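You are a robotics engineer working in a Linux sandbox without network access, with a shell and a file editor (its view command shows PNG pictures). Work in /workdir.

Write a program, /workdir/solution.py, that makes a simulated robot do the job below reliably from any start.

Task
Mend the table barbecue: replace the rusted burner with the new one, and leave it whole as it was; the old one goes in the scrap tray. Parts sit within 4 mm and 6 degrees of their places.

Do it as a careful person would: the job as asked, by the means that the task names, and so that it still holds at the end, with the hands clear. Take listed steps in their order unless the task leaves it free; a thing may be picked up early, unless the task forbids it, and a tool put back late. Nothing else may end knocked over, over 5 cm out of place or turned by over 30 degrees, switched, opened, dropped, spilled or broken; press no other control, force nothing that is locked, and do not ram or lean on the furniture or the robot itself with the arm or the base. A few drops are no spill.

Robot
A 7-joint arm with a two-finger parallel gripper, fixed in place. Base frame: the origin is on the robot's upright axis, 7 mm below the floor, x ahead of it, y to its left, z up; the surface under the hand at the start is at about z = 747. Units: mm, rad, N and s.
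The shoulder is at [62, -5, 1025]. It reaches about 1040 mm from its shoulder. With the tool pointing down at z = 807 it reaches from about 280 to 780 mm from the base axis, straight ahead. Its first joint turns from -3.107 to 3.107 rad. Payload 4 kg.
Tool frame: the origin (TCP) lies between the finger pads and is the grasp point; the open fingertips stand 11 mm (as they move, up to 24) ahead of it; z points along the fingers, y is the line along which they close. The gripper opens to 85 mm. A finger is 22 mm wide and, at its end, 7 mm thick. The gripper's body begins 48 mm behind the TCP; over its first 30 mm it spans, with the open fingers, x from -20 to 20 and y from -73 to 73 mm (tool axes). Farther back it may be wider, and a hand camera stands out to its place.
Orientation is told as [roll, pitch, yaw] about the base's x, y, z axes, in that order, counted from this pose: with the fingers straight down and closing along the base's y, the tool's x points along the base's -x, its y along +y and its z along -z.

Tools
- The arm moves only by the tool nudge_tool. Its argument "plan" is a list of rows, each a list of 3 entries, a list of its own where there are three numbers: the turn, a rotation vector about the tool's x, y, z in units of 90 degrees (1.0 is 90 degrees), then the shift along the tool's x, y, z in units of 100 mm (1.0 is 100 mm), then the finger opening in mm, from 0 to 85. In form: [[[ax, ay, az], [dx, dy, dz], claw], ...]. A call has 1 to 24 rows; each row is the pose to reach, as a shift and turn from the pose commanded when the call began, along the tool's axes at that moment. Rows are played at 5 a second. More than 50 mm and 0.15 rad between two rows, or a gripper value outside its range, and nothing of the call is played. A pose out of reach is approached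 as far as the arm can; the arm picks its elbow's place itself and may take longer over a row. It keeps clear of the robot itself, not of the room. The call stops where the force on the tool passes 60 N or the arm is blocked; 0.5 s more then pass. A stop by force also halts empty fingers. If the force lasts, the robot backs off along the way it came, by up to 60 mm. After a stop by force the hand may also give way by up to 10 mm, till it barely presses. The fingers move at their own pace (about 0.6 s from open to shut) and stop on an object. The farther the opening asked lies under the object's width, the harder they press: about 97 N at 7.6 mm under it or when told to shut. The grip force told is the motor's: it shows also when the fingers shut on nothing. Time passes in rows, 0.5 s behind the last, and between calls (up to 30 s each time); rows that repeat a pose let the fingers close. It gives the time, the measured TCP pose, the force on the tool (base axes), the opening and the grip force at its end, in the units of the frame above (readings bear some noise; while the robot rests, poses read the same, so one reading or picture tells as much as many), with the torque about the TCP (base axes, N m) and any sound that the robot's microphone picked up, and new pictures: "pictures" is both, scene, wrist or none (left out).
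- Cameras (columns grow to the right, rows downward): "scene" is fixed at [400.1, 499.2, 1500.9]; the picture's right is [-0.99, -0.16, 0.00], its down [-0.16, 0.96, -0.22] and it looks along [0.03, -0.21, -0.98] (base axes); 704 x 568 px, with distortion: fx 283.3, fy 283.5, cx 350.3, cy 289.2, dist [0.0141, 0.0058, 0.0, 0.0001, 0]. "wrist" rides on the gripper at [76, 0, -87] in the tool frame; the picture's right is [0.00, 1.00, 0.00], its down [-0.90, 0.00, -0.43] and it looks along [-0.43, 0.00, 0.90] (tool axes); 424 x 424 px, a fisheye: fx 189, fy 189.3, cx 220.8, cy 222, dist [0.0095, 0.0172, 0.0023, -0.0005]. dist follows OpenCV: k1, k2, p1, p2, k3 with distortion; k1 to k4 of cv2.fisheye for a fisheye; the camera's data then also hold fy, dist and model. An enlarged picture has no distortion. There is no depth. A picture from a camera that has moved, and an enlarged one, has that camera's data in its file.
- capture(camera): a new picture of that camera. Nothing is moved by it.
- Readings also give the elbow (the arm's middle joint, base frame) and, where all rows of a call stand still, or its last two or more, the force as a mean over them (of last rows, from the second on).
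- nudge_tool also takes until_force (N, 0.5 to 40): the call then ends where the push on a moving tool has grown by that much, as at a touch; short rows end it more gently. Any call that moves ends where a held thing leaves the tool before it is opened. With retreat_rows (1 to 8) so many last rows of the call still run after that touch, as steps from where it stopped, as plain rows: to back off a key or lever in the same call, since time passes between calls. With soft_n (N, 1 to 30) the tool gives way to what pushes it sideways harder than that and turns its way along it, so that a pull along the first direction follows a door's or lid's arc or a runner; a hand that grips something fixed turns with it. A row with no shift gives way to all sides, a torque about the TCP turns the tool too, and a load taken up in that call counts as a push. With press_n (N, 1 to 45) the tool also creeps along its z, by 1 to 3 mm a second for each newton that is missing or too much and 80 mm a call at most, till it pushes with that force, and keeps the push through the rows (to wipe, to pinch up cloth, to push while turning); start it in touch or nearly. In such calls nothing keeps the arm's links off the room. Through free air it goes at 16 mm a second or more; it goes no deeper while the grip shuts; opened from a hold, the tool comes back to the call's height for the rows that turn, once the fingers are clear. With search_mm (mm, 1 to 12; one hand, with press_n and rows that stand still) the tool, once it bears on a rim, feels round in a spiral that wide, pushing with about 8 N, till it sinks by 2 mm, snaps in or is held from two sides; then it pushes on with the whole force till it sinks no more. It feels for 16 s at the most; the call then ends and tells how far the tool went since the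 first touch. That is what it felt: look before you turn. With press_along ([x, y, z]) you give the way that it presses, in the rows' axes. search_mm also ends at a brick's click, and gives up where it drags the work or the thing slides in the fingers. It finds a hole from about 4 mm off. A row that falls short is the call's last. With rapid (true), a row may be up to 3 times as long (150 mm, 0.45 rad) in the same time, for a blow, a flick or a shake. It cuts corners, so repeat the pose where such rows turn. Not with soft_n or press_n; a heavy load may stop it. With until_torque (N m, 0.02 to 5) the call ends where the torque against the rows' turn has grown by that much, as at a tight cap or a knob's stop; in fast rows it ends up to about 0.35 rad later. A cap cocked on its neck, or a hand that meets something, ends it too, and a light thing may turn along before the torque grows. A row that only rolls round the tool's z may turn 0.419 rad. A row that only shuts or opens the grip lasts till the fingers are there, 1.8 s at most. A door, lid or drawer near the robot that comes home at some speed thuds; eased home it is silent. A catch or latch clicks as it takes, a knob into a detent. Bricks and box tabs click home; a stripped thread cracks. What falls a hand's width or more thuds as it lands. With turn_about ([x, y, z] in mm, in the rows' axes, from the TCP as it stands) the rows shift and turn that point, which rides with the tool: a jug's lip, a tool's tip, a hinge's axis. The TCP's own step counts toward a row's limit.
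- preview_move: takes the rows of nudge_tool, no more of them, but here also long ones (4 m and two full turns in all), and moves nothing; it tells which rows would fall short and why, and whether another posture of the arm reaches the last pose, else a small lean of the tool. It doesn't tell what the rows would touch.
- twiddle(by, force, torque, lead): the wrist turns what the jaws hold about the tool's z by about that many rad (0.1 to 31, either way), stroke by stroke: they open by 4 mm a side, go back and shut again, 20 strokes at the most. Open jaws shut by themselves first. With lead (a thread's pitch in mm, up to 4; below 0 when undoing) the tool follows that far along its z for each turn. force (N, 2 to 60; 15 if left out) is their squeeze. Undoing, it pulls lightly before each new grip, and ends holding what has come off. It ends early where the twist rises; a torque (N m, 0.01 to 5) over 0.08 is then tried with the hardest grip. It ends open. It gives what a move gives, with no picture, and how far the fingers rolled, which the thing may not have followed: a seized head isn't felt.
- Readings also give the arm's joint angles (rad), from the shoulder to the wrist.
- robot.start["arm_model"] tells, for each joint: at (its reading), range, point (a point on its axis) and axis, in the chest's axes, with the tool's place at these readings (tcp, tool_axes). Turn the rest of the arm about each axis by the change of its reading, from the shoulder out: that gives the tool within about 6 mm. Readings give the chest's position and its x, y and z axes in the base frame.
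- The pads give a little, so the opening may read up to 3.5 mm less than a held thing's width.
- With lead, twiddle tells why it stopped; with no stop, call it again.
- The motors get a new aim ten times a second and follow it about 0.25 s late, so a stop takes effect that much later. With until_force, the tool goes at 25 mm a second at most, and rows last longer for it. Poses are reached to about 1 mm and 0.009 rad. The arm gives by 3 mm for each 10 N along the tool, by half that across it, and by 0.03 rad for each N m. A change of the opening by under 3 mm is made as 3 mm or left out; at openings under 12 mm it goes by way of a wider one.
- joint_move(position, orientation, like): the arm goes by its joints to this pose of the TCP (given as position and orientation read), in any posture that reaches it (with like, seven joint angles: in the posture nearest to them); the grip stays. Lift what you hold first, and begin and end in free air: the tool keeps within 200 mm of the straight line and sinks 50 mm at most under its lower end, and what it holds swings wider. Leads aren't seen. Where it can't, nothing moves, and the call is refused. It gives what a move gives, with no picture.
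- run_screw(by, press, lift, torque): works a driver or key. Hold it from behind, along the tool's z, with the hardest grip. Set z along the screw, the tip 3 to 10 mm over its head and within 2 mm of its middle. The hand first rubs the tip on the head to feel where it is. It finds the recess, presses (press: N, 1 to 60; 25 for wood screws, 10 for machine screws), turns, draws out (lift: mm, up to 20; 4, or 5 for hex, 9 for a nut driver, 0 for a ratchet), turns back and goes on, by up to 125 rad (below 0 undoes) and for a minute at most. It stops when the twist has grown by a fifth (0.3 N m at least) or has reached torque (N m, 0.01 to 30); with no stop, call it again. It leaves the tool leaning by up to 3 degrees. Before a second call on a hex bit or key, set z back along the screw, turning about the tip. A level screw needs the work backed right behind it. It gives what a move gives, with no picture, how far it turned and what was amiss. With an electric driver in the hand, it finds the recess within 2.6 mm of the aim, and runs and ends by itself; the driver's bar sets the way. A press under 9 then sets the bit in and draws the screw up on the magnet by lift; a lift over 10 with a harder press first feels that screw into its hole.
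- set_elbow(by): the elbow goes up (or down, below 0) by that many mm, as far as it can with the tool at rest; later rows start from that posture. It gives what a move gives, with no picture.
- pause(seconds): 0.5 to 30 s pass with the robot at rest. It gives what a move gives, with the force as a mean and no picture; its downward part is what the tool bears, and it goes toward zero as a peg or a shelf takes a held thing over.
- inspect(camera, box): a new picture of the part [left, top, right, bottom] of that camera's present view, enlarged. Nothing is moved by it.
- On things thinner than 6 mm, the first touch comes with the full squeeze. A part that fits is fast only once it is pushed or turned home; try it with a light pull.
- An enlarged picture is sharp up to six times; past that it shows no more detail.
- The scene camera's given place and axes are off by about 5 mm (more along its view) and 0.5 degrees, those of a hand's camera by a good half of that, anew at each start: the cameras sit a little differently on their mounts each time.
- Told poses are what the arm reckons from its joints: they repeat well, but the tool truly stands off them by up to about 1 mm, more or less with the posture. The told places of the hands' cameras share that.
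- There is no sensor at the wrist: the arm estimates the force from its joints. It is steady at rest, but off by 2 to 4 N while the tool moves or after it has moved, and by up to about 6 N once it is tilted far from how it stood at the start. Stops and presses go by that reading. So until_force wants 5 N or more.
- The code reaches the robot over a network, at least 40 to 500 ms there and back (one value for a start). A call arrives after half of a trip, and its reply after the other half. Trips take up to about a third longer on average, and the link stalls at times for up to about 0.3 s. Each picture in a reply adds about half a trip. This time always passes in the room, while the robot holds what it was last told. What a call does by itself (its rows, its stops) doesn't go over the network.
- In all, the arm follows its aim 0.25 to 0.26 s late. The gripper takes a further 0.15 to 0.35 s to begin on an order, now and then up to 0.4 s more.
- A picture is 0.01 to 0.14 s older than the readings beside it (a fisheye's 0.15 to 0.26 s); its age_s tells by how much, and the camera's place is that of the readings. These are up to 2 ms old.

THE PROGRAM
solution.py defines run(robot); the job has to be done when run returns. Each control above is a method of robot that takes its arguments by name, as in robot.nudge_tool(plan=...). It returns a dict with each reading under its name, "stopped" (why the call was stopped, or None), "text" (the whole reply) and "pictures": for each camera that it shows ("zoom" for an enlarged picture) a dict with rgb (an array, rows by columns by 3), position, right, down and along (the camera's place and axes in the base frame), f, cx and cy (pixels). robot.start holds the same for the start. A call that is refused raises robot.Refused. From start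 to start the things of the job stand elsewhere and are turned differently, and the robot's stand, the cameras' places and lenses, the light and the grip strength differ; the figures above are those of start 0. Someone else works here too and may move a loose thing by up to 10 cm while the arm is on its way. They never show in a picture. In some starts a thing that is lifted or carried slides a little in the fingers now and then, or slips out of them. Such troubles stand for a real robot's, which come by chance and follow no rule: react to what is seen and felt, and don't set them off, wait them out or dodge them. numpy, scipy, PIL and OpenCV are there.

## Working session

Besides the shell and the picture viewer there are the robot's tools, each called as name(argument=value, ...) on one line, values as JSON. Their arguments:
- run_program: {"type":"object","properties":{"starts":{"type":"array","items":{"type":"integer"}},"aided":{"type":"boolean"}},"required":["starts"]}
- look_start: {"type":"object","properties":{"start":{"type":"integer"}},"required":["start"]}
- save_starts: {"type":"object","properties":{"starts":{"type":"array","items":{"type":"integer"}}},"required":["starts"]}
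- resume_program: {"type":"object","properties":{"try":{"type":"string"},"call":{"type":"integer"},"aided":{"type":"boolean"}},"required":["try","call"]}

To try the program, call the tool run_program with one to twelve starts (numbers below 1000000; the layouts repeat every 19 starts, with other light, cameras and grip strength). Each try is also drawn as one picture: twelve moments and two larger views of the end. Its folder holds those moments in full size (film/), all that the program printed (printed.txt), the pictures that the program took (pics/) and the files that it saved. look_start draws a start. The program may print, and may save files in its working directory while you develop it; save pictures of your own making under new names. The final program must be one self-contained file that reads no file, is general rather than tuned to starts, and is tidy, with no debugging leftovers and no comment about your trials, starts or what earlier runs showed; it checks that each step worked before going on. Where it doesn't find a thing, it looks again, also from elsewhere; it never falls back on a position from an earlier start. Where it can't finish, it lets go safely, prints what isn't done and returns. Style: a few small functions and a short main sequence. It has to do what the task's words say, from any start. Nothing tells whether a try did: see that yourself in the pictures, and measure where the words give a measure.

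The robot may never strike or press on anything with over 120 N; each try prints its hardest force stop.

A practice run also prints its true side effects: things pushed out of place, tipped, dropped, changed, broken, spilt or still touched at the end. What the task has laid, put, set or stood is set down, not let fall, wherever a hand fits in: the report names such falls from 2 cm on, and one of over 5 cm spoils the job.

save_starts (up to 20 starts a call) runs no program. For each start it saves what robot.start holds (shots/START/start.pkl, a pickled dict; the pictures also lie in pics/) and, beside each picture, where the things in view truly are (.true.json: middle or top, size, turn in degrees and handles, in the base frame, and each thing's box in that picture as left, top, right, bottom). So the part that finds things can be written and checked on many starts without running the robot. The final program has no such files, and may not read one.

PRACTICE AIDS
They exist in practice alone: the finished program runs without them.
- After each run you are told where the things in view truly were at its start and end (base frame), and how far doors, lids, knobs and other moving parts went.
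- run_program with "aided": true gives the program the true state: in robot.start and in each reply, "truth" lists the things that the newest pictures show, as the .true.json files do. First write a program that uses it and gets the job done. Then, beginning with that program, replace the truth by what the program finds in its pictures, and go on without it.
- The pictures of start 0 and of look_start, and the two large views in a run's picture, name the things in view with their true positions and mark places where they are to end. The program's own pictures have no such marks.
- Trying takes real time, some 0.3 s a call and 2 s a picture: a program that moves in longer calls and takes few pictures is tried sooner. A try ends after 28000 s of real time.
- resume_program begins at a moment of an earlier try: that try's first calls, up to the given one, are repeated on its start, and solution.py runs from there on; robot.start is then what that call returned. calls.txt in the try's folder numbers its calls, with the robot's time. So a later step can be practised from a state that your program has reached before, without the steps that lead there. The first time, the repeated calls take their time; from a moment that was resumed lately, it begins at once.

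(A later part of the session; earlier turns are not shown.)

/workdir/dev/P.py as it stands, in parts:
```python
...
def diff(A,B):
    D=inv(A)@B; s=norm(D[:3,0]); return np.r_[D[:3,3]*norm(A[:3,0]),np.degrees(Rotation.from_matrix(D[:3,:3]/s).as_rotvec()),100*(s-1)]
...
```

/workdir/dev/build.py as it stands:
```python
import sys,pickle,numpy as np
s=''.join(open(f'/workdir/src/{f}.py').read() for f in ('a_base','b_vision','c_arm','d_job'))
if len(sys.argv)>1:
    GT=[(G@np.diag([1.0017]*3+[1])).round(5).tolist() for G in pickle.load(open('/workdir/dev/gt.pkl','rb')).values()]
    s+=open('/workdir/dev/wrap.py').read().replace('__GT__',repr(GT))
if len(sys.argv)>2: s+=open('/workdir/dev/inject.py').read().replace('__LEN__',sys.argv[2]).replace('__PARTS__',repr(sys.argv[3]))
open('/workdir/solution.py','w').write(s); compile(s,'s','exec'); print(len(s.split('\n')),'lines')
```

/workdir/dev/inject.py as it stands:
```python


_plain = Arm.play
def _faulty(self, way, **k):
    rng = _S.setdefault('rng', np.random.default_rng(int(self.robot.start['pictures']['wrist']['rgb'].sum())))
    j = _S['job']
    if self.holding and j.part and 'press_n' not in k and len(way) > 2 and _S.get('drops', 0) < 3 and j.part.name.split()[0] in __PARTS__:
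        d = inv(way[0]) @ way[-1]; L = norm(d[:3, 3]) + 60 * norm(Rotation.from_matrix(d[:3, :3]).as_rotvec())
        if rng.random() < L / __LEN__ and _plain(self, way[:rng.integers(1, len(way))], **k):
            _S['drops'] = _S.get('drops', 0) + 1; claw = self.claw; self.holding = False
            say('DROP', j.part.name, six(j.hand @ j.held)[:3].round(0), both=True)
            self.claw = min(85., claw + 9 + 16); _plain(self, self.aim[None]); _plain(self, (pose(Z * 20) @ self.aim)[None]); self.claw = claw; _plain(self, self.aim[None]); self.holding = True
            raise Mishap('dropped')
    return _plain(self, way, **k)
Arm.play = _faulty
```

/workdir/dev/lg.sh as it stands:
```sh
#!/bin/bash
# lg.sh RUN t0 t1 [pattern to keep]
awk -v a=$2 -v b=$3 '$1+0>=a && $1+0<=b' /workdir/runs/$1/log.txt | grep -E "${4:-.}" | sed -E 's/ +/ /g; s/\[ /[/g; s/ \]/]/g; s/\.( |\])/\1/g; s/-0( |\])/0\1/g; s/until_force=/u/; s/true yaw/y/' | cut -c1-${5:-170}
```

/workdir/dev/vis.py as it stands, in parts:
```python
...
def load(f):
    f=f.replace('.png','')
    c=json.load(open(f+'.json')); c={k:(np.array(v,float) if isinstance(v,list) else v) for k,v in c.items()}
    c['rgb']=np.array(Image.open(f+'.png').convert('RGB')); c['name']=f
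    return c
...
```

```bash
cd /workdir && dev/lg.sh 072_start115 254 1806 'force=5 |press_n|MISHAP' | sed 's/\[//' | awk '$3>60 || /MISHAP/ {if (/MISHAP/) printf "\n"; else printf "%.0f,%.0f,%.1f ", $3-90,$4-76,$5}' | cut -c1-700; python3 - <<'E'
import pickle,numpy as np
from numpy.linalg import inv
R=[r for r in pickle.load(open(f'/workdir/runs/072_start115/rec.pkl','rb')) if r['kind']=='pic']
last=None
for i,r in enumerate(R):
    for t in r['truth'] or []:
        if t['name']=='rusted burner':
            c=(inv(r['G'])@[*t['centre'],1])[:3]; s=(c.round(0).tolist(),round(t['yaw'],0))
            if s!=last: print(i,r['tag'],s)
            last=s
E
```

```text
7,2,-19.2 -0,1,-19.6 -0,-1,-19.5 0,3,-19.2 -2,-1,-19.7 1,-0,-19.6 -2,2,-19.7 1,2,-19.6 0,-3,-19.7 0,4,-19.4 -2,-2,-19.6 2,-2,-19.5 -2,3,-19.8 1,3,-19.6 -1,-4,-19.4 1,-4,-19.7 0,-5,-19.4 -1,5,-19.7 1,5,-19.9 0,6,-19.8 -3,1,-19.6 3,0,-19.8 -4,-1,-19.8 4,-2,-19.7 -4,4,-19.9 3,2,-19.9 -4,-3,-20.0 3,-3,-20.1 1,-6,-19.9 -1,-5,-20.4 -4,4,-20.6 -3,4,71.2 
8,1,-24.1 8,1,-24.4 -0,-0,-21.4 -1,-1,-21.4 0,2,-21.7 -2,-1,-22.1 1,-0,-21.9 -1,1,-22.0 1,2,-22.2 -0,-3,-22.0 1,4,-22.5 -2,-3,-22.9 -2,-2,68.9 
7,0,-20.5 0,0,-20.5 -0,-2,-20.3 0,1,-20.4 -2,-2,-20.5 1,-1,-20.5 -1,1,-20.6 1,1,-20.3 -0,-4,-20.6 0,4,-20.6 -2,-3,-20.5 2,-3,-20.4 -2,2,-20.7 1,3,-20.5 -1,-4,-20.7 1,-5,-20.6 -0,-6,-20.7 -1,4,-20.5 1,4,-20.8 0,5,-20.6 -4,0,-20.7 3,0,-20.8 -4,-2,-20.7 3,-2,-20.6 -4,2,-20.9 4,2,-20.7 -4,-4,-21.0 3,-3,-20.8 2,-7,-21.0 -2,-6,-21.4 -4,3,-21.0 3,4,-21.2 -2,5,-21.4 2,7,-21.4 0,-7,-21.5 -0,7,-21.7 -4,-5,-22.0 4,-6,-21.9 4,-6,69.7 
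8,2,-21.9 7,1,-21.9 0,-0,-21.8 -0,-1,-21.9 -0,2,-22.3 -1,-0,-21.9 1,-0,-21.8 -2,2,-22.1 2,1,-22.0 -0,-2,-22.0 -0,4,-21.7 -0,-2,-22.0 2,-2,-21.9 -2,4,-22.1 2,3,-22.2 -2,-4,-22.0 1,-4,-22.4 -0,-4,-22.2 -1,5,-22.3 1,5,-22.4 0,6,-22.4 -4,0,-22.8 3,1,-22.3 -3,-1,-22.4 3,-1,-22.6 -4,2,-22.9 3,2,-22.9 -3,-3,-22.8 3,-3,-23.0 1,-6,-22.9 -1,-5,-23.3 -1,-6,68.3 
8,2,-20.6 -1,1,-20.7 -0,-1,-20.8 -0,3,-20.6 -1,-0,-20.7 1,0,-20.6 -1,1,-21.0 1,2,-20.9 0,-3,-20.9 0,4,-20.9 -2,-2,-20.8 1,-2,-20.7 -1,4,-21.0 1,3,-20.8 -1,-4,-20.5 0,-3,-21.1 0,-4,-21.0 -2,5,-20.8 2,5,-20.9 -0,5,-21.0 -3,1,-20.9 3,1,-21.1 -3,-1,-21.7 3,-1,-21.0 -4,3,-24.0 -4,2,-24.4 -4,1,-24.2 -4,4,-24.5 -5,1,-24.3 -2,2,-24.3 -5,3,-24.5 -2,3,-25.0 -4,0,-24.9 -4,5,-25.0 -4,5,66.6 
7,1,-19.4 -0,0,-19.6 -0,-1,-19.9 -0,2,-19.5 -2,-1,-19.6 2,-0,-19.9 -2,1,-19.9 2,1,-19.8 0,-3,-19.8 -1,4,-19.8 -2,-3,-20.1 2,-2,-19.8 -2,3,-20.1 1,4,-20.1 -2,-4,-20.1 2,-4,-20.1 -1,-5,-20.3 -1,5,-20.7 2,4,-20.5 -0,6,-20.5 -3,0,-20.8 -3,0,70.7 
8,2,-20.4 8,1,-23.0 -1,-0,-23.7 1,-1,-23.8 -0,3,-23.5 -2,-0,-23.8 1,-0,-23.9 -1,2,-23.5 1,2,-24.0 0,-3,-23.9 -1,4,-23.9 -1,-2,-23.8 1,-2,-23.7 -2,3,-23.9 2,4,-23.9 -2,-4,-23.8 1,-4,-24.1 0,-5,-24.0 -2,5,-23.8 2,5,-23.9 -0,6,-23.9 -4,0,-27.1 -3,0,-27.0 -3,-2,-26.9 -4,1,-27.1 -5,-1,-27.2 -2,-2,-27.0 -5,0,-27.4 -2,1,-27.5 -4,-5,-27.2 -4,4,-27.6 -5,-3,-27.4 -2,-3,-27.2 -5,3,-27.4 -1,2,-36.0 -1,3,-42.4 
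13 take_off flame tent ([89.0, -9.0, -68.0], -46.0)
14 draw_pin ([88.0, -9.0, -68.0], -44.0)
16 draw_pin ([86.0, -9.0, -68.0], -44.0)
29 <lambda> new burner ([87.0, -11.0, -68.0], -44.0)
30 <lambda> new burner ([87.0, -12.0, -68.0], -44.0)
37 <lambda> new burner ([87.0, -11.0, -68.0], -44.0)
40 <lambda> new burner ([88.0, -12.0, -68.0], -44.0)
43 <lambda> new burner ([87.0, -11.0, -68.0], -44.0)
44 <lambda> new burner ([89.0, -8.0, -68.0], -45.0)
61 <lambda> new burner ([90.0, -8.0, -68.0], -46.0)
62 <lambda> new burner ([89.0, -9.0, -68.0], -45.0)
```

```bash
cd /workdir && python3 dev/build.py && cp solution.py dev/solution_v073.py && awk 'length>120' solution.py; python3 -m pyflakes solution.py 2>&1 | head; grep -nE "print\(|open\(|truth|pickle" solution.py; sed -n '/def find_holes/,/^# ----/p; /def fit_pin/,$p' solution.py
```

```text
1174 lines
python3.13: No module named pyflakes
1171:            print(f"Stopped, as {trouble}. Not done: " + "; ".join(name for name, *_ in steps[done:]))
    def find_holes(self, seat):
        """Probe for the hole in the burner's tab, then, with the tab in tow, for the one in the shelf under it."""
        self.carry(seat)
        self.feel(pose(Z * 30) @ seat @ inv(self.held), 8, 8)
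        self.look()
        first = tab = height = self.probe(seat, 8, 0, 30)
        centre = point(self.where[NEW] - self.seats(NEW)[0], y=104.65)[:2] * .7
        for hover, depth in (4, 2), (-2.2, 5.3 if self.arm.weak else 4.3):
            for x, y in centre + PROBINGS:
                if height > tab - depth and tab > first - 1.3:
                    before, height = height, self.probe(seat, x, y, tab + hover)
                    if abs(height - before) < .65:  # so small a change is the pin creeping in the fingers
                        tab += height - before
            if height > tab - depth:
                return False
            centre = point(self.hand @ self.held - seat)[:2] - centre
        return True

    def wiggle_pin(self, force):
        self.arm.wiggle(point(self.arm.at @ pose(point(self.held) * self.size)), force)
        return self.pin_height()

    def work_pin_in(self):
        """Wiggle the held pin down, ever harder until it snaps home; tell whether it is through both holes."""
        for force in 16, 16, 16, 22, 22, 28, 28:
            height = self.pin_height()
            if "snap" in self.arm.reply["text"] or height < -2 or self.wiggle_pin(force) > max(9, height - .4):
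                break
        self.arm.ease(.6)
        return self.pin_height() < 9

    def work_pin_out(self):
        """Pull the held pin out, slowly at first so that it doesn't slide in the fingers, and lay it on the table."""
        self.feel(pose(Z * 11) @ self.hand, .5, 11)
        if all(self.wiggle_pin(-12) < 19 for _ in range(10)):
            raise Mishap("the pin does not come out")
        self.carry(self.pin_turn)
        return self.lay(self.spares(PIN)[0])


# ---------------------------------------------------------------- the job
    def fit_pin(self):
        height = self.press_pin()
        if height is None:
            self.attempt(self.fit, NEW)  # a stray pin may have shifted it
            self.insert_pin()
        elif height > 2.5:
            self.pull_pin()
        return height is not None and height <= 2.5

    def insert_pin(self):
        at = self.find(PIN)
        seat = self.pick(PIN, at, self.seats(PIN), exact=True)
        if distance(at, self.pin_place) < 120:
            self.skim(self.pin_turn @ inv(self.held))
        if not (self.find_holes(seat) and self.work_pin_in()):
            self.work_pin_out()
            raise Mishap("the pin does not go into its hole")
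        self.release()
        self.check_box()

    def press_pin(self):
        """Press on the pin, harder while it is part way in. Give its height above its seat, or None if it is gone."""
        head = point(self.seats(PIN)[0], y=13)
        if norm((point(self.where[PIN]) - head)[:2]) > 25:
            return None
        top = pose(head + (0, -4, tips(0) / self.size), UPRIGHT)
        self.travel(top)
        self.arm.grip(0)
        self.feel(pose(Z * 16) @ top, 10, 8)
        for force in 12, 26, 40:
            self.feel(pose(Z * (-3 - force)) @ top, 2, force)
            height = self.hand[2, 3] - top[2, 3]
            if not 2 < height < 9:
                break
        if height > -4:
            return height
        self.clear_shelf(top)
        return None

    def clear_shelf(self, above):
        """Feel for the shank of a pin that has toppled back, with its head under a ledge, and lay it on the table."""
        self.move(above)
        self.arm.grip(21 * self.size)
        self.feel(pose((0, -1, -27)) @ above, 2)
        self.arm.grip(0, holding=True)
        if 1 < self.arm.reply["opening"] < 17:
            self.part, self.held = PIN, inv(self.hand) @ pose((self.middle, 117, -60))
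            self.move(pose(Z * 9) @ self.hand, pose((0, -25, 9)) @ self.hand, step=3, until_force=8)
            self.lay(self.pin_place)
        self.arm.grip(PIN.opening * self.size)

    def attempt(self, step, *arguments):
        """Repeat a step until it is done."""
        trouble = "it does not sit as it should"
        for count in range(1, 13):
            try:
                if count % 4 == 0 and self.where:
                    self.check_box()
                if step(*arguments):
                    return
            except (Mishap, self.robot.Refused) as mishap:
                trouble = str(mishap)
                self.recover()
        raise Stuck(trouble)


def run(robot):
    job = Job(robot)
    steps = [("find the barbecue", job.survey),
             ("take off the grate", job.take_off, GRATE),
             ("take out the flame tent", job.take_off, TENT),
             ("draw the pin", job.draw_pin),
             ("put the rusted burner in the scrap tray", job.scrap),
             ("fit the new burner", job.fit, NEW),
             ("pin the burner", job.fit_pin),
             ("put the flame tent back", job.fit, TENT),
             ("put the grate back", job.fit, GRATE)]
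    for done, (_, *step) in enumerate(steps):
        try:
            job.attempt(*step)
        except Stuck as trouble:
            print(f"Stopped, as {trouble}. Not done: " + "; ".join(name for name, *_ in steps[done:]))
            break
    job.arm.move(pose(Z * 80) @ job.arm.at, step=10, until_force=15)
```

run_program(starts=[200,201,202,203,204,205,206,207,208,209,210,211])

```text
start 200: the program ran to its end; ended at 566 s after 292 calls; force stops 0; side effects: none; picture: runs/073_start200/film.png
truly, at the start (base frame, mm): burner middle [432.0, 244.0, 804.0], turned -90.0 degrees; burner middle [412.0, -89.0, 754.0], turned 104.0 degrees; flame tent middle [441.0, 244.0, 838.0], turned -90.0 degrees; flame tent middle [440.0, 65.0, 838.0], turned -90.0 degrees; wire grate middle [441.0, 244.0, 857.0], turned -90.0 degrees; wire grate middle [440.0, 65.0, 857.0], turned -90.0 degrees; rusted burner middle [431.0, 65.0, 804.0], turned -90.0 degrees; scrap top [391.0, -262.0, 748.0], turned -101.0 degrees; first barbecue dial middle [283.0, 245.0, 805.0], turned to 0.0 degrees (shut 0.0, open 90.0); table barbecue middle [434.0, 154.0, 808.0], turned -90.0 degrees; second barbecue dial middle [282.0, 66.0, 805.0], turned to 0.0 degrees (shut 0.0, open 90.0)
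truly, at the end (base frame, mm): burner middle [433.0, 244.0, 804.0], turned -90.0 degrees; flame tent middle [441.0, 244.0, 838.0], turned -90.0 degrees; flame tent middle [442.0, 64.0, 838.0], turned -91.0 degrees; wire grate middle [441.0, 244.0, 857.0], turned -90.0 degrees; wire grate middle [441.0, 64.0, 857.0], turned -90.0 degrees; rusted burner middle [393.0, -264.0, 758.0], turned -101.0 degrees; scrap top [391.0, -262.0, 748.0], turned -101.0 degrees; second barbecue dial middle [282.0, 66.0, 805.0], turned to 0.0 degrees (shut 0.0, open 90.0); table barbecue middle [434.0, 154.0, 808.0], turned -90.0 degrees; first barbecue dial middle [283.0, 245.0, 805.0], turned to 0.0 degrees (shut 0.0, open 90.0); scrap tray middle [391.0, -262.0, 762.0], turned -101.0 degrees
truly, parts that move: first barbecue dial turns from 0 (shut) to 90 (open) degrees: 0 at the start, 0 to 0 on the way, 0 at the end; second barbecue dial turns from 0 (shut) to 90 (open) degrees: 0 at the start, 0 to 0 on the way, 0 at the end

start 201: the program ran to its end; ended at 488 s after 242 calls; force stops 0; side effects: none; picture: runs/073_start201/film.png
truly, at the start (base frame, mm): burner middle [575.0, 317.0, 751.0], turned -64.0 degrees; flame tent middle [293.0, 546.0, 831.0], turned -51.0 degrees; flame tent middle [401.0, 414.0, 831.0], turned -51.0 degrees; wire grate middle [293.0, 546.0, 850.0], turned -51.0 degrees; wire grate middle [401.0, 414.0, 850.0], turned -51.0 degrees; rusted burner middle [395.0, 409.0, 800.0], turned -51.0 degrees; scrap top [626.0, 188.0, 746.0], turned -55.0 degrees; first barbecue dial middle [177.0, 450.0, 801.0], turned to 0.0 degrees (shut 0.0, open 90.0); second barbecue dial middle [285.0, 319.0, 801.0], turned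 to 0.0 degrees (shut 0.0, open 90.0); table barbecue middle [343.0, 476.0, 804.0], turned -51.0 degrees
truly, at the end (base frame, mm): flame tent middle [293.0, 546.0, 831.0], turned -51.0 degrees; flame tent middle [403.0, 414.0, 831.0], turned -51.0 degrees; wire grate middle [293.0, 546.0, 850.0], turned -51.0 degrees; wire grate middle [403.0, 414.0, 850.0], turned -51.0 degrees; rusted burner middle [628.0, 188.0, 755.0], turned -54.0 degrees; scrap top [626.0, 188.0, 746.0], turned -55.0 degrees; table barbecue middle [343.0, 476.0, 804.0], turned -51.0 degrees; first barbecue dial middle [177.0, 451.0, 801.0], turned to 0.0 degrees (shut 0.0, open 90.0); scrap tray middle [626.0, 188.0, 761.0], turned -55.0 degrees
truly, parts that move: first barbecue dial turns from 0 (shut) to 90 (open) degrees: 0 at the start, 0 to 0 on the way, 0 at the end; second barbecue dial turns from 0 (shut) to 90 (open) degrees: 0 at the start, 0 to 0 on the way, 0 at the end

start 202: the program ran to its end; ended at 749 s after 391 calls; force stops 0; side effects: none; picture: runs/073_start202/film.png
truly, at the start (base frame, mm): burner middle [553.0, 44.0, 750.0], turned 80.0 degrees; flame tent middle [454.0, 365.0, 833.0], turned -86.0 degrees; flame tent middle [467.0, 190.0, 833.0], turned -86.0 degrees; wire grate middle [454.0, 365.0, 852.0], turned -86.0 degrees; wire grate middle [467.0, 190.0, 852.0], turned -86.0 degrees; scrap top [490.0, -92.0, 744.0], turned -77.0 degrees; first barbecue dial middle [299.0, 353.0, 801.0], turned to 0.0 degrees (shut 0.0, open 90.0); second barbecue dial middle [312.0, 178.0, 801.0], turned to 0.0 degrees (shut 0.0, open 90.0); table barbecue middle [454.0, 277.0, 804.0], turned -86.0 degrees
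truly, at the end (base frame, mm): flame tent middle [454.0, 365.0, 833.0], turned -86.0 degrees; flame tent middle [469.0, 189.0, 833.0], turned -86.0 degrees; wire grate middle [454.0, 365.0, 852.0], turned -86.0 degrees; wire grate middle [468.0, 188.0, 852.0], turned -86.0 degrees; rusted burner middle [492.0, -94.0, 754.0], turned -77.0 degrees; scrap top [490.0, -92.0, 744.0], turned -77.0 degrees; second barbecue dial middle [312.0, 178.0, 801.0], turned to 0.0 degrees (shut 0.0, open 90.0); table barbecue middle [455.0, 277.0, 804.0], turned -86.0 degrees; first barbecue dial middle [299.0, 353.0, 801.0], turned to 0.0 degrees (shut 0.0, open 90.0); scrap tray middle [490.0, -92.0, 758.0], turned -77.0 degrees
truly, parts that move: first barbecue dial turns from 0 (shut) to 90 (open) degrees: 0 at the start, 0 to 0 on the way, 0 at the end; second barbecue dial turns from 0 (shut) to 90 (open) degrees: 0 at the start, 0 to 0 on the way, 0 at the end

start 203: the program ran to its end; ended at 576 s after 313 calls; force stops 0; side effects: none; picture: runs/073_start203/film.png
truly, at the start (base frame, mm): burner middle [444.0, 474.0, 747.0], turned 139.0 degrees; flame tent middle [168.0, 655.0, 825.0], turned -40.0 degrees; flame tent middle [296.0, 548.0, 825.0], turned -40.0 degrees; wire grate middle [168.0, 655.0, 843.0], turned -40.0 degrees; wire grate middle [296.0, 548.0, 843.0], turned -40.0 degrees; scrap top [524.0, 348.0, 742.0], turned -40.0 degrees; second barbecue dial middle [202.0, 435.0, 795.0], turned to -0.0 degrees (shut 0.0, open 90.0)
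truly, at the end (base frame, mm): flame tent middle [168.0, 655.0, 825.0], turned -40.0 degrees; flame tent middle [297.0, 547.0, 825.0], turned -40.0 degrees; wire grate middle [168.0, 655.0, 843.0], turned -40.0 degrees; wire grate middle [297.0, 548.0, 843.0], turned -40.0 degrees; rusted burner middle [525.0, 351.0, 751.0], turned -39.0 degrees; scrap top [524.0, 348.0, 742.0], turned -40.0 degrees; table barbecue middle [229.0, 597.0, 798.0], turned -40.0 degrees; scrap tray middle [524.0, 348.0, 756.0], turned -40.0 degrees
truly, parts that move: second barbecue dial turns from 0 (shut) to 90 (open) degrees: -0 at the start, -0 to -0 on the way, 0 at the end; first barbecue dial turns from 0 (shut) to 90 (open) degrees: -0 at the start, -0 to -0 on the way, 0 at the end

start 204: the program ran to its end; ended at 509 s after 265 calls; force stops 0; side effects: none; picture: runs/073_start204/film.png
truly, at the start (base frame, mm): burner middle [415.0, 282.0, 811.0], turned -92.0 degrees; burner middle [343.0, -57.0, 756.0], turned -98.0 degrees; flame tent middle [424.0, 282.0, 847.0], turned -92.0 degrees; flame tent middle [418.0, 90.0, 847.0], turned -92.0 degrees; wire grate middle [424.0, 282.0, 868.0], turned -92.0 degrees; wire grate middle [418.0, 90.0, 868.0], turned -92.0 degrees; scrap top [402.0, -189.0, 750.0], turned -92.0 degrees; scrap tray middle [402.0, -189.0, 765.0], turned -92.0 degrees; second barbecue dial middle [249.0, 95.0, 812.0], turned to -0.0 degrees (shut 0.0, open 90.0); table barbecue middle [415.0, 186.0, 815.0], turned -92.0 degrees; leaflet middle [725.0, -194.0, 871.0], turned -92.0 degrees
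truly, at the end (base frame, mm): flame tent middle [424.0, 282.0, 847.0], turned -92.0 degrees; flame tent middle [418.0, 89.0, 847.0], turned -92.0 degrees; wire grate middle [424.0, 282.0, 868.0], turned -92.0 degrees; wire grate middle [420.0, 89.0, 868.0], turned -92.0 degrees; rusted burner middle [406.0, -189.0, 761.0], turned -91.0 degrees; scrap top [402.0, -189.0, 750.0], turned -92.0 degrees; second barbecue dial middle [249.0, 95.0, 812.0], turned to 0.0 degrees (shut 0.0, open 90.0); table barbecue middle [415.0, 186.0, 815.0], turned -92.0 degrees; first barbecue dial middle [255.0, 287.0, 812.0], turned to 0.0 degrees (shut 0.0, open 90.0); scrap tray middle [402.0, -189.0, 765.0], turned -92.0 degrees
truly, parts that move: second barbecue dial turns from 0 (shut) to 90 (open) degrees: -0 at the start, -0 to -0 on the way, 0 at the end; first barbecue dial turns from 0 (shut) to 90 (open) degrees: -0 at the start, -0 to -0 on the way, 0 at the end

start 205: the program ran to its end; ended at 527 s after 287 calls; force stops 0; side effects: none; picture: runs/073_start205/film.png
truly, at the start (base frame, mm): burner middle [465.0, 404.0, 745.0], turned -40.0 degrees; flame tent middle [230.0, 598.0, 830.0], turned -40.0 degrees; flame tent middle [367.0, 481.0, 830.0], turned -40.0 degrees; wire grate middle [230.0, 598.0, 849.0], turned -40.0 degrees; wire grate middle [367.0, 481.0, 849.0], turned -40.0 degrees; scrap top [600.0, 280.0, 739.0], turned -27.0 degrees; first barbecue dial middle [126.0, 476.0, 797.0], turned to 0.0 degrees (shut 0.0, open 90.0); second barbecue dial middle [264.0, 359.0, 797.0], turned to 0.0 degrees (shut 0.0, open 90.0); table barbecue middle [295.0, 535.0, 800.0], turned -40.0 degrees
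truly, at the end (base frame, mm): flame tent middle [230.0, 598.0, 830.0], turned -40.0 degrees; flame tent middle [368.0, 481.0, 830.0], turned -41.0 degrees; wire grate middle [230.0, 598.0, 849.0], turned -40.0 degrees; wire grate middle [369.0, 482.0, 849.0], turned -40.0 degrees; rusted burner middle [603.0, 280.0, 749.0], turned -27.0 degrees; scrap top [600.0, 280.0, 739.0], turned -27.0 degrees; table barbecue middle [295.0, 535.0, 800.0], turned -40.0 degrees; first barbecue dial middle [126.0, 476.0, 797.0], turned to 0.0 degrees (shut 0.0, open 90.0); scrap tray middle [600.0, 280.0, 752.0], turned -27.0 degrees
truly, parts that move: first barbecue dial turns from 0 (shut) to 90 (open) degrees: 0 at the start, 0 to 0 on the way, 0 at the end; second barbecue dial turns from 0 (shut) to 90 (open) degrees: 0 at the start, 0 to 0 on the way, 0 at the end

start 206: the program ran to its end; ended at 540 s after 274 calls; force stops 0; side effects: none; picture: runs/073_start206/film.png
truly, at the start (base frame, mm): burner middle [391.0, 213.0, 749.0], turned -46.0 degrees; flame tent middle [245.0, 517.0, 832.0], turned -51.0 degrees; flame tent middle [355.0, 380.0, 832.0], turned -51.0 degrees; wire grate middle [245.0, 517.0, 851.0], turned -51.0 degrees; wire grate middle [355.0, 380.0, 851.0], turned -51.0 degrees; rusted burner middle [349.0, 375.0, 799.0], turned -51.0 degrees; scrap top [535.0, 136.0, 744.0], turned -37.0 degrees; first barbecue dial middle [124.0, 420.0, 800.0], turned to 0.0 degrees (shut 0.0, open 90.0); table barbecue middle [296.0, 445.0, 803.0], turned -51.0 degrees; second barbecue dial middle [235.0, 283.0, 800.0], turned to 0.0 degrees (shut 0.0, open 90.0)
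truly, at the end (base frame, mm): flame tent middle [245.0, 518.0, 832.0], turned -51.0 degrees; flame tent middle [356.0, 380.0, 832.0], turned -51.0 degrees; wire grate middle [245.0, 519.0, 851.0], turned -51.0 degrees; wire grate middle [356.0, 381.0, 851.0], turned -51.0 degrees; rusted burner middle [537.0, 136.0, 753.0], turned -37.0 degrees; scrap top [535.0, 136.0, 744.0], turned -37.0 degrees; second barbecue dial middle [235.0, 283.0, 800.0], turned to 0.0 degrees (shut 0.0, open 90.0); table barbecue middle [296.0, 445.0, 803.0], turned -51.0 degrees; first barbecue dial middle [124.0, 420.0, 800.0], turned to 0.0 degrees (shut 0.0, open 90.0); scrap tray middle [535.0, 136.0, 759.0], turned -37.0 degrees
truly, parts that move: first barbecue dial turns from 0 (shut) to 90 (open) degrees: 0 at the start, 0 to 0 on the way, 0 at the end; second barbecue dial turns from 0 (shut) to 90 (open) degrees: 0 at the start, 0 to 0 on the way, 0 at the end

start 207: the program ran to its end; ended at 513 s after 265 calls; force stops 0; side effects: none; picture: runs/073_start207/film.png
truly, at the start (base frame, mm): burner middle [493.0, 159.0, 794.0], turned -96.0 degrees; burner middle [511.0, -162.0, 743.0], turned 91.0 degrees; flame tent middle [502.0, 158.0, 828.0], turned -96.0 degrees; flame tent middle [484.0, -22.0, 828.0], turned -96.0 degrees; wire grate middle [502.0, 158.0, 848.0], turned -96.0 degrees; wire grate middle [484.0, -22.0, 848.0], turned -96.0 degrees; scrap top [499.0, -340.0, 737.0], turned -97.0 degrees; first barbecue dial middle [343.0, 174.0, 795.0], turned to 0.0 degrees (shut 0.0, open 90.0); table barbecue middle [487.0, 69.0, 798.0], turned -96.0 degrees; second barbecue dial middle [325.0, -6.0, 795.0], turned to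 0.0 degrees (shut 0.0, open 90.0)
truly, at the end (base frame, mm): burner middle [493.0, 159.0, 794.0], turned -96.0 degrees; flame tent middle [502.0, 158.0, 828.0], turned -96.0 degrees; flame tent middle [483.0, -23.0, 828.0], turned -96.0 degrees; wire grate middle [502.0, 158.0, 848.0], turned -96.0 degrees; wire grate middle [484.0, -23.0, 848.0], turned -96.0 degrees; rusted burner middle [497.0, -339.0, 747.0], turned -98.0 degrees; scrap top [499.0, -340.0, 737.0], turned -97.0 degrees; second barbecue dial middle [324.0, -5.0, 795.0], turned to 0.0 degrees (shut 0.0, open 90.0); table barbecue middle [486.0, 69.0, 798.0], turned -96.0 degrees; first barbecue dial middle [343.0, 175.0, 795.0], turned to 0.0 degrees (shut 0.0, open 90.0); scrap tray middle [499.0, -340.0, 751.0], turned -97.0 degrees
truly, parts that move: first barbecue dial turns from 0 (shut) to 90 (open) degrees: 0 at the start, 0 to 0 on the way, 0 at the end; second barbecue dial turns from 0 (shut) to 90 (open) degrees: 0 at the start, 0 to 0 on the way, 0 at the end

start 208: the program ran to its end; ended at 652 s after 297 calls; force stops 0; side effects: none; picture: runs/073_start208/film.png
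truly, at the start (base frame, mm): burner middle [380.0, 405.0, 793.0], turned -83.0 degrees; burner middle [382.0, 56.0, 744.0], turned -86.0 degrees; flame tent middle [388.0, 406.0, 825.0], turned -83.0 degrees; flame tent middle [409.0, 234.0, 825.0], turned -83.0 degrees; wire grate middle [388.0, 406.0, 844.0], turned -83.0 degrees; wire grate middle [409.0, 234.0, 844.0], turned -83.0 degrees; scrap top [441.0, -47.0, 738.0], turned -75.0 degrees; scrap tray middle [441.0, -47.0, 751.0], turned -75.0 degrees; leaflet middle [754.0, 15.0, 858.0], turned -93.0 degrees; second barbecue dial middle [257.0, 216.0, 794.0], turned to 0.0 degrees (shut 0.0, open 90.0)
truly, at the end (base frame, mm): flame tent middle [388.0, 406.0, 825.0], turned -83.0 degrees; flame tent middle [409.0, 234.0, 825.0], turned -83.0 degrees; wire grate middle [388.0, 406.0, 844.0], turned -83.0 degrees; wire grate middle [409.0, 234.0, 844.0], turned -83.0 degrees; rusted burner middle [440.0, -49.0, 747.0], turned -75.0 degrees; scrap top [441.0, -47.0, 738.0], turned -75.0 degrees; second barbecue dial middle [257.0, 216.0, 794.0], turned to 0.0 degrees (shut 0.0, open 90.0); table barbecue middle [393.0, 319.0, 797.0], turned -83.0 degrees; first barbecue dial middle [237.0, 388.0, 794.0], turned to 0.0 degrees (shut 0.0, open 90.0); scrap tray middle [441.0, -47.0, 752.0], turned -75.0 degrees
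truly, parts that move: second barbecue dial turns from 0 (shut) to 90 (open) degrees: 0 at the start, 0 to 0 on the way, 0 at the end; first barbecue dial turns from 0 (shut) to 90 (open) degrees: 0 at the start, 0 to 0 on the way, 0 at the end

start 209: the program ran to its end; ended at 455 s after 267 calls; force stops 0; side effects: none; picture: runs/073_start209/film.png
truly, at the start (base frame, mm): burner middle [415.0, 409.0, 756.0], turned -42.0 degrees; flame tent middle [196.0, 589.0, 833.0], turned -45.0 degrees; flame tent middle [312.0, 473.0, 833.0], turned -45.0 degrees; wire grate middle [196.0, 589.0, 851.0], turned -45.0 degrees; wire grate middle [312.0, 473.0, 851.0], turned -45.0 degrees; scrap top [517.0, 252.0, 751.0], turned -33.0 degrees; second barbecue dial middle [209.0, 370.0, 803.0], turned to 0.0 degrees (shut 0.0, open 90.0); table barbecue middle [250.0, 527.0, 806.0], turned -45.0 degrees; first barbecue dial middle [93.0, 486.0, 803.0], turned to 0.0 degrees (shut 0.0, open 90.0)
truly, at the end (base frame, mm): flame tent middle [196.0, 589.0, 833.0], turned -45.0 degrees; flame tent middle [314.0, 473.0, 833.0], turned -45.0 degrees; wire grate middle [196.0, 589.0, 851.0], turned -45.0 degrees; wire grate middle [314.0, 472.0, 851.0], turned -45.0 degrees; rusted burner middle [519.0, 251.0, 760.0], turned -33.0 degrees; scrap top [517.0, 252.0, 751.0], turned -33.0 degrees; table barbecue middle [250.0, 527.0, 806.0], turned -45.0 degrees; scrap tray middle [517.0, 252.0, 764.0], turned -33.0 degrees
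truly, parts that move: second barbecue dial turns from 0 (shut) to 90 (open) degrees: 0 at the start, 0 to 0 on the way, 0 at the end; first barbecue dial turns from 0 (shut) to 90 (open) degrees: 0 at the start, 0 to 0 on the way, 0 at the end

start 210: the program ran to its end; ended at 433 s after 236 calls; force stops 0; side effects: none; picture: runs/073_start210/film.png
truly, at the start (base frame, mm): burner middle [477.0, 389.0, 754.0], turned -49.0 degrees; flame tent middle [212.0, 639.0, 838.0], turned -46.0 degrees; flame tent middle [338.0, 511.0, 838.0], turned -46.0 degrees; wire grate middle [212.0, 639.0, 858.0], turned -46.0 degrees; wire grate middle [338.0, 511.0, 858.0], turned -46.0 degrees; scrap top [554.0, 273.0, 748.0], turned -41.0 degrees; second barbecue dial middle [225.0, 400.0, 806.0], turned to 0.0 degrees (shut 0.0, open 90.0); first barbecue dial middle [99.0, 528.0, 806.0], turned to 0.0 degrees (shut 0.0, open 90.0); table barbecue middle [271.0, 570.0, 809.0], turned -46.0 degrees
truly, at the end (base frame, mm): flame tent middle [212.0, 639.0, 838.0], turned -46.0 degrees; flame tent middle [338.0, 509.0, 838.0], turned -46.0 degrees; wire grate middle [212.0, 639.0, 858.0], turned -46.0 degrees; wire grate middle [338.0, 512.0, 858.0], turned -46.0 degrees; rusted burner middle [555.0, 278.0, 758.0], turned -40.0 degrees; scrap top [554.0, 273.0, 748.0], turned -41.0 degrees; second barbecue dial middle [225.0, 400.0, 806.0], turned to 0.0 degrees (shut 0.0, open 90.0); table barbecue middle [271.0, 570.0, 809.0], turned -46.0 degrees; first barbecue dial middle [99.0, 528.0, 806.0], turned to 0.0 degrees (shut 0.0, open 90.0); scrap tray middle [554.0, 273.0, 763.0], turned -41.0 degrees
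truly, parts that move: second barbecue dial turns from 0 (shut) to 90 (open) degrees: 0 at the start, 0 to 0 on the way, 0 at the end; first barbecue dial turns from 0 (shut) to 90 (open) degrees: 0 at the start, 0 to 0 on the way, 0 at the end

start 211: the program ran to its end; ended at 740 s after 338 calls; force stops 0; side effects: none; picture: runs/073_start211/film.png
truly, at the start (base frame, mm): burner middle [317.0, 450.0, 745.0], turned 137.0 degrees; flame tent middle [60.0, 625.0, 823.0], turned -42.0 degrees; flame tent middle [185.0, 513.0, 823.0], turned -42.0 degrees; wire grate middle [60.0, 625.0, 842.0], turned -42.0 degrees; wire grate middle [185.0, 513.0, 842.0], turned -42.0 degrees; scrap top [395.0, 317.0, 740.0], turned -52.0 degrees; second barbecue dial middle [86.0, 403.0, 793.0], turned to 0.0 degrees (shut 0.0, open 90.0); first barbecue dial middle [-39.0, 515.0, 793.0], turned to 0.0 degrees (shut 0.0, open 90.0); table barbecue middle [119.0, 565.0, 796.0], turned -42.0 degrees
truly, at the end (base frame, mm): flame tent middle [60.0, 625.0, 823.0], turned -42.0 degrees; flame tent middle [186.0, 513.0, 823.0], turned -42.0 degrees; wire grate middle [60.0, 625.0, 842.0], turned -42.0 degrees; wire grate middle [185.0, 513.0, 842.0], turned -42.0 degrees; rusted burner middle [395.0, 314.0, 749.0], turned -52.0 degrees; scrap top [395.0, 317.0, 740.0], turned -52.0 degrees; table barbecue middle [119.0, 565.0, 796.0], turned -42.0 degrees; first barbecue dial middle [-39.0, 515.0, 793.0], turned to 0.0 degrees (shut 0.0, open 90.0); scrap tray middle [395.0, 317.0, 753.0], turned -52.0 degrees
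truly, parts that move: second barbecue dial turns from 0 (shut) to 90 (open) degrees: 0 at the start, 0 to 0 on the way, 0 at the end; first barbecue dial turns from 0 (shut) to 90 (open) degrees: 0 at the start, 0 to 0 on the way, 0 at the end
```

```bash
cd /workdir && ls runs/073_start202/pics | wc -l; ls runs/073_start202/pics | tail -6; cat runs/073_start202/pics/$(ls runs/073_start202/pics | grep json | tail -1) | head -c 500; echo; wc -c runs/073_*/printed.txt | tail -13 | tr '\n' ' '; for r in runs/073_*; do echo -n "$(basename $r) pauses:"; grep pause $r/calls.txt | awk '{printf " %s", $2}'; echo " captures $(grep -c capture $r/calls.txt) pics $(ls $r/pics/*.png | wc -l)"; done
```

```text
184
429_wrist.json
429_wrist.png
436_wrist.json
436_wrist.png
438_wrist.json
438_wrist.png
{"position": [478.9, 196.6, 1046.7], "right": [0.0771, -0.9971, 0.0016], "down": [-0.8998, -0.0689, 0.4309], "along": [-0.4295, -0.0346, -0.9025], "f": 189.0, "cx": 220.8, "cy": 222.0, "fy": 189.3, "dist": [0.0095, 0.0172, 0.0023, -0.0005], "model": "fisheye", "age_s": 0.153}
0 runs/073_start200/printed.txt 0 runs/073_start201/printed.txt 0 runs/073_start202/printed.txt 0 runs/073_start203/printed.txt 0 runs/073_start204/printed.txt 0 runs/073_start205/printed.txt 0 runs/073_start206/printed.txt 0 runs/073_start207/printed.txt 0 runs/073_start208/printed.txt 0 runs/073_start209/printed.txt 0 runs/073_start210/printed.txt 0 runs/073_start211/printed.txt 0 total 073_start200 pauses: 280.1 captures 67 pics 69
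073_start201 pauses: captures 58 pics 60
073_start202 pauses: 265.4 309.7 363.8 418.8 504.8 captures 90 pics 92
073_start203 pauses: 336.8 390.1 captures 69 pics 71
073_start204 pauses: 273.3 captures 62 pics 64
073_start205 pauses: 249.8 283.9 captures 68 pics 70
073_start206 pauses: 72.8 298.6 captures 64 pics 66
073_start207 pauses: 262.9 captures 60 pics 62
073_start208 pauses: 161.0 319.1 366.7 captures 65 pics 67
073_start209 pauses: 238.2 captures 62 pics 64
073_start210 pauses: captures 55 pics 57
073_start211 pauses: 178.3 301.4 503.9 captures 71 pics 73
```

```bash
cd /workdir && cat > dev/pinpics.py <<'E'
import glob,json,sys,cv2,numpy as np
ims=[]
for r in sorted(glob.glob(f'/workdir/runs/{sys.argv[1]}_*')):
    fs=sorted(glob.glob(r+'/pics/*_wrist.json'),key=lambda f:int(f.split('/')[-1].split('_')[0]))
    z=np.array([json.load(open(f))['position'][2] for f in fs])
    k=len(fs)*6//10; i=k+int(np.where(z[k:]>z[k:].max()-5)[0][-1])+1
    im=cv2.imread(fs[i][:-4]+'png')[55:335,130:310]
    im=cv2.resize(im,None,fx=1.4,fy=1.4,interpolation=cv2.INTER_CUBIC)
    cv2.putText(im,r.split('start')[-1],(4,18),0,.6,(0,255,255),2); ims.append(im)
cv2.imwrite('/workdir/pics/pins_'+sys.argv[1]+'.png',np.vstack([np.hstack(ims[:6]),np.hstack(ims[6:])]))
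E
python3 dev/pinpics.py 073
```

```text
(no output)
```

View /workdir/pics/pins_073.png

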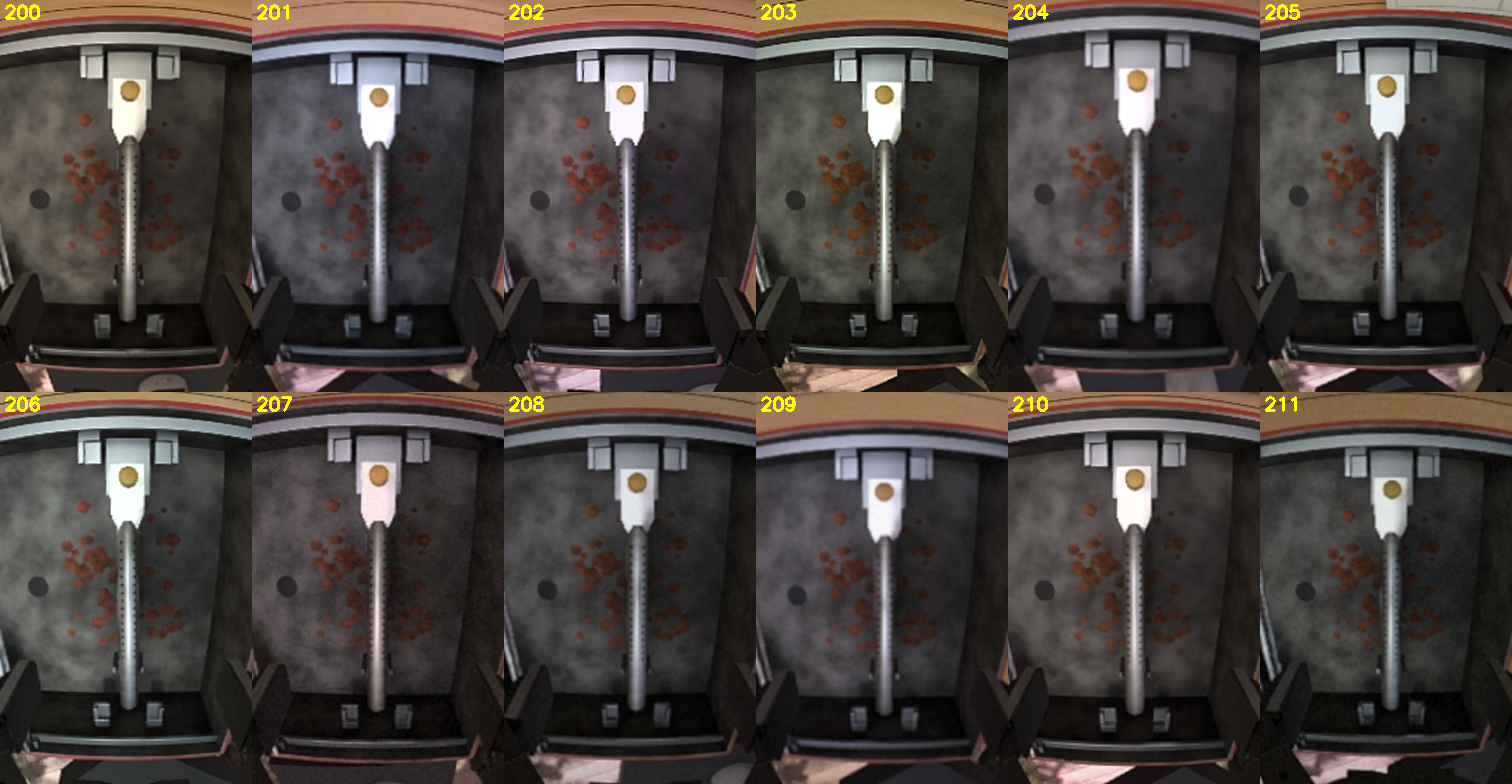

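```bash
cd /workdir && cat > dev/pauses.py <<'E'
import glob,sys,cv2,numpy as np
ims=[]
for r in sorted(glob.glob(f'/workdir/runs/{sys.argv[1]}_*')):
    fs=sorted(glob.glob(r+'/pics/*.png'),key=lambda f:int(f.split('/')[-1].split('_')[0]))[2:]
    calls=[l.split() for l in open(r+'/calls.txt')]; n=0
    for k,c in enumerate(calls):
        if c[3]=='capture': n+=1
        if c[3]=='pause':
            t=[float(x[1]) for x in calls[k-7:k]]
            print(r[-3:],c[1],' '.join(f"{x[3][0]}{d:.1f}" for x,d in zip(calls[k-6:k],np.diff(t))))
            im=np.hstack([cv2.resize(cv2.imread(fs[i])[40:400,32:392],(250,250),interpolation=cv2.INTER_AREA) for i in (n-1,n+1)])
            cv2.putText(im,f'{r[-3:]} {c[1]}',(4,16),0,.55,(0,255,255),2); im[:,-4:]=255; ims.append(im)
while len(ims)%3: ims.append(ims[0]*0)
cv2.imwrite('/workdir/pics/pauses_'+sys.argv[1]+'.png',np.vstack([np.hstack(ims[i:i+3]) for i in range(0,len(ims),3)]))
E
python3 dev/pauses.py 073
```

```text
200 280.1 n1.8 n1.0 n2.3 n0.9 n1.6 n1.3
202 265.4 n3.5 n0.9 n2.3 n0.8 n1.2 n1.3
202 309.7 n6.3 n1.8 n1.2 c0.1 c0.3 n1.4
202 363.8 n1.0 n1.2 n1.7 n0.8 n1.5 n1.2
202 418.8 n6.4 n1.8 n1.2 c0.1 c0.4 n1.5
202 504.8 n1.3 n1.8 c0.1 n1.4 n2.0 c0.0
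203 336.8 n1.8 n1.2 n1.4 n5.5 n1.6 n1.7
203 390.1 n2.8 n0.9 n2.3 n0.7 n1.2 n1.2
204 273.3 n3.6 n1.1 n2.2 n0.7 n1.2 n1.4
205 249.8 n3.1 n1.6 n6.5 n2.0 n2.3 n1.6
205 283.9 n2.7 n1.0 n2.5 n0.8 n1.3 n1.2
206 72.8 n2.2 n2.0 n1.9 c0.3 n1.8 n2.7
206 298.6 n4.0 n0.9 n2.5 n0.9 n1.3 n1.3
207 262.9 n2.9 n1.1 n2.1 n0.8 n1.2 n1.1
208 161.0 n2.0 j5.7 n2.3 n1.6 n4.3 n1.7
208 319.1 c0.3 n3.5 n1.7 n6.5 n2.1 n1.5
208 366.7 n2.0 n1.1 n2.6 n1.1 n1.5 n1.5
209 238.2 n2.7 n0.8 n2.3 n1.0 n1.1 n1.2
211 178.3 n5.2 n4.5 n1.1 n5.7 n1.8 n1.0
211 301.4 n2.8 n1.1 n2.6 n1.0 n1.5 n1.4
211 503.9 n1.9 n1.3 n2.4 n1.1 n1.8 n1.4
```

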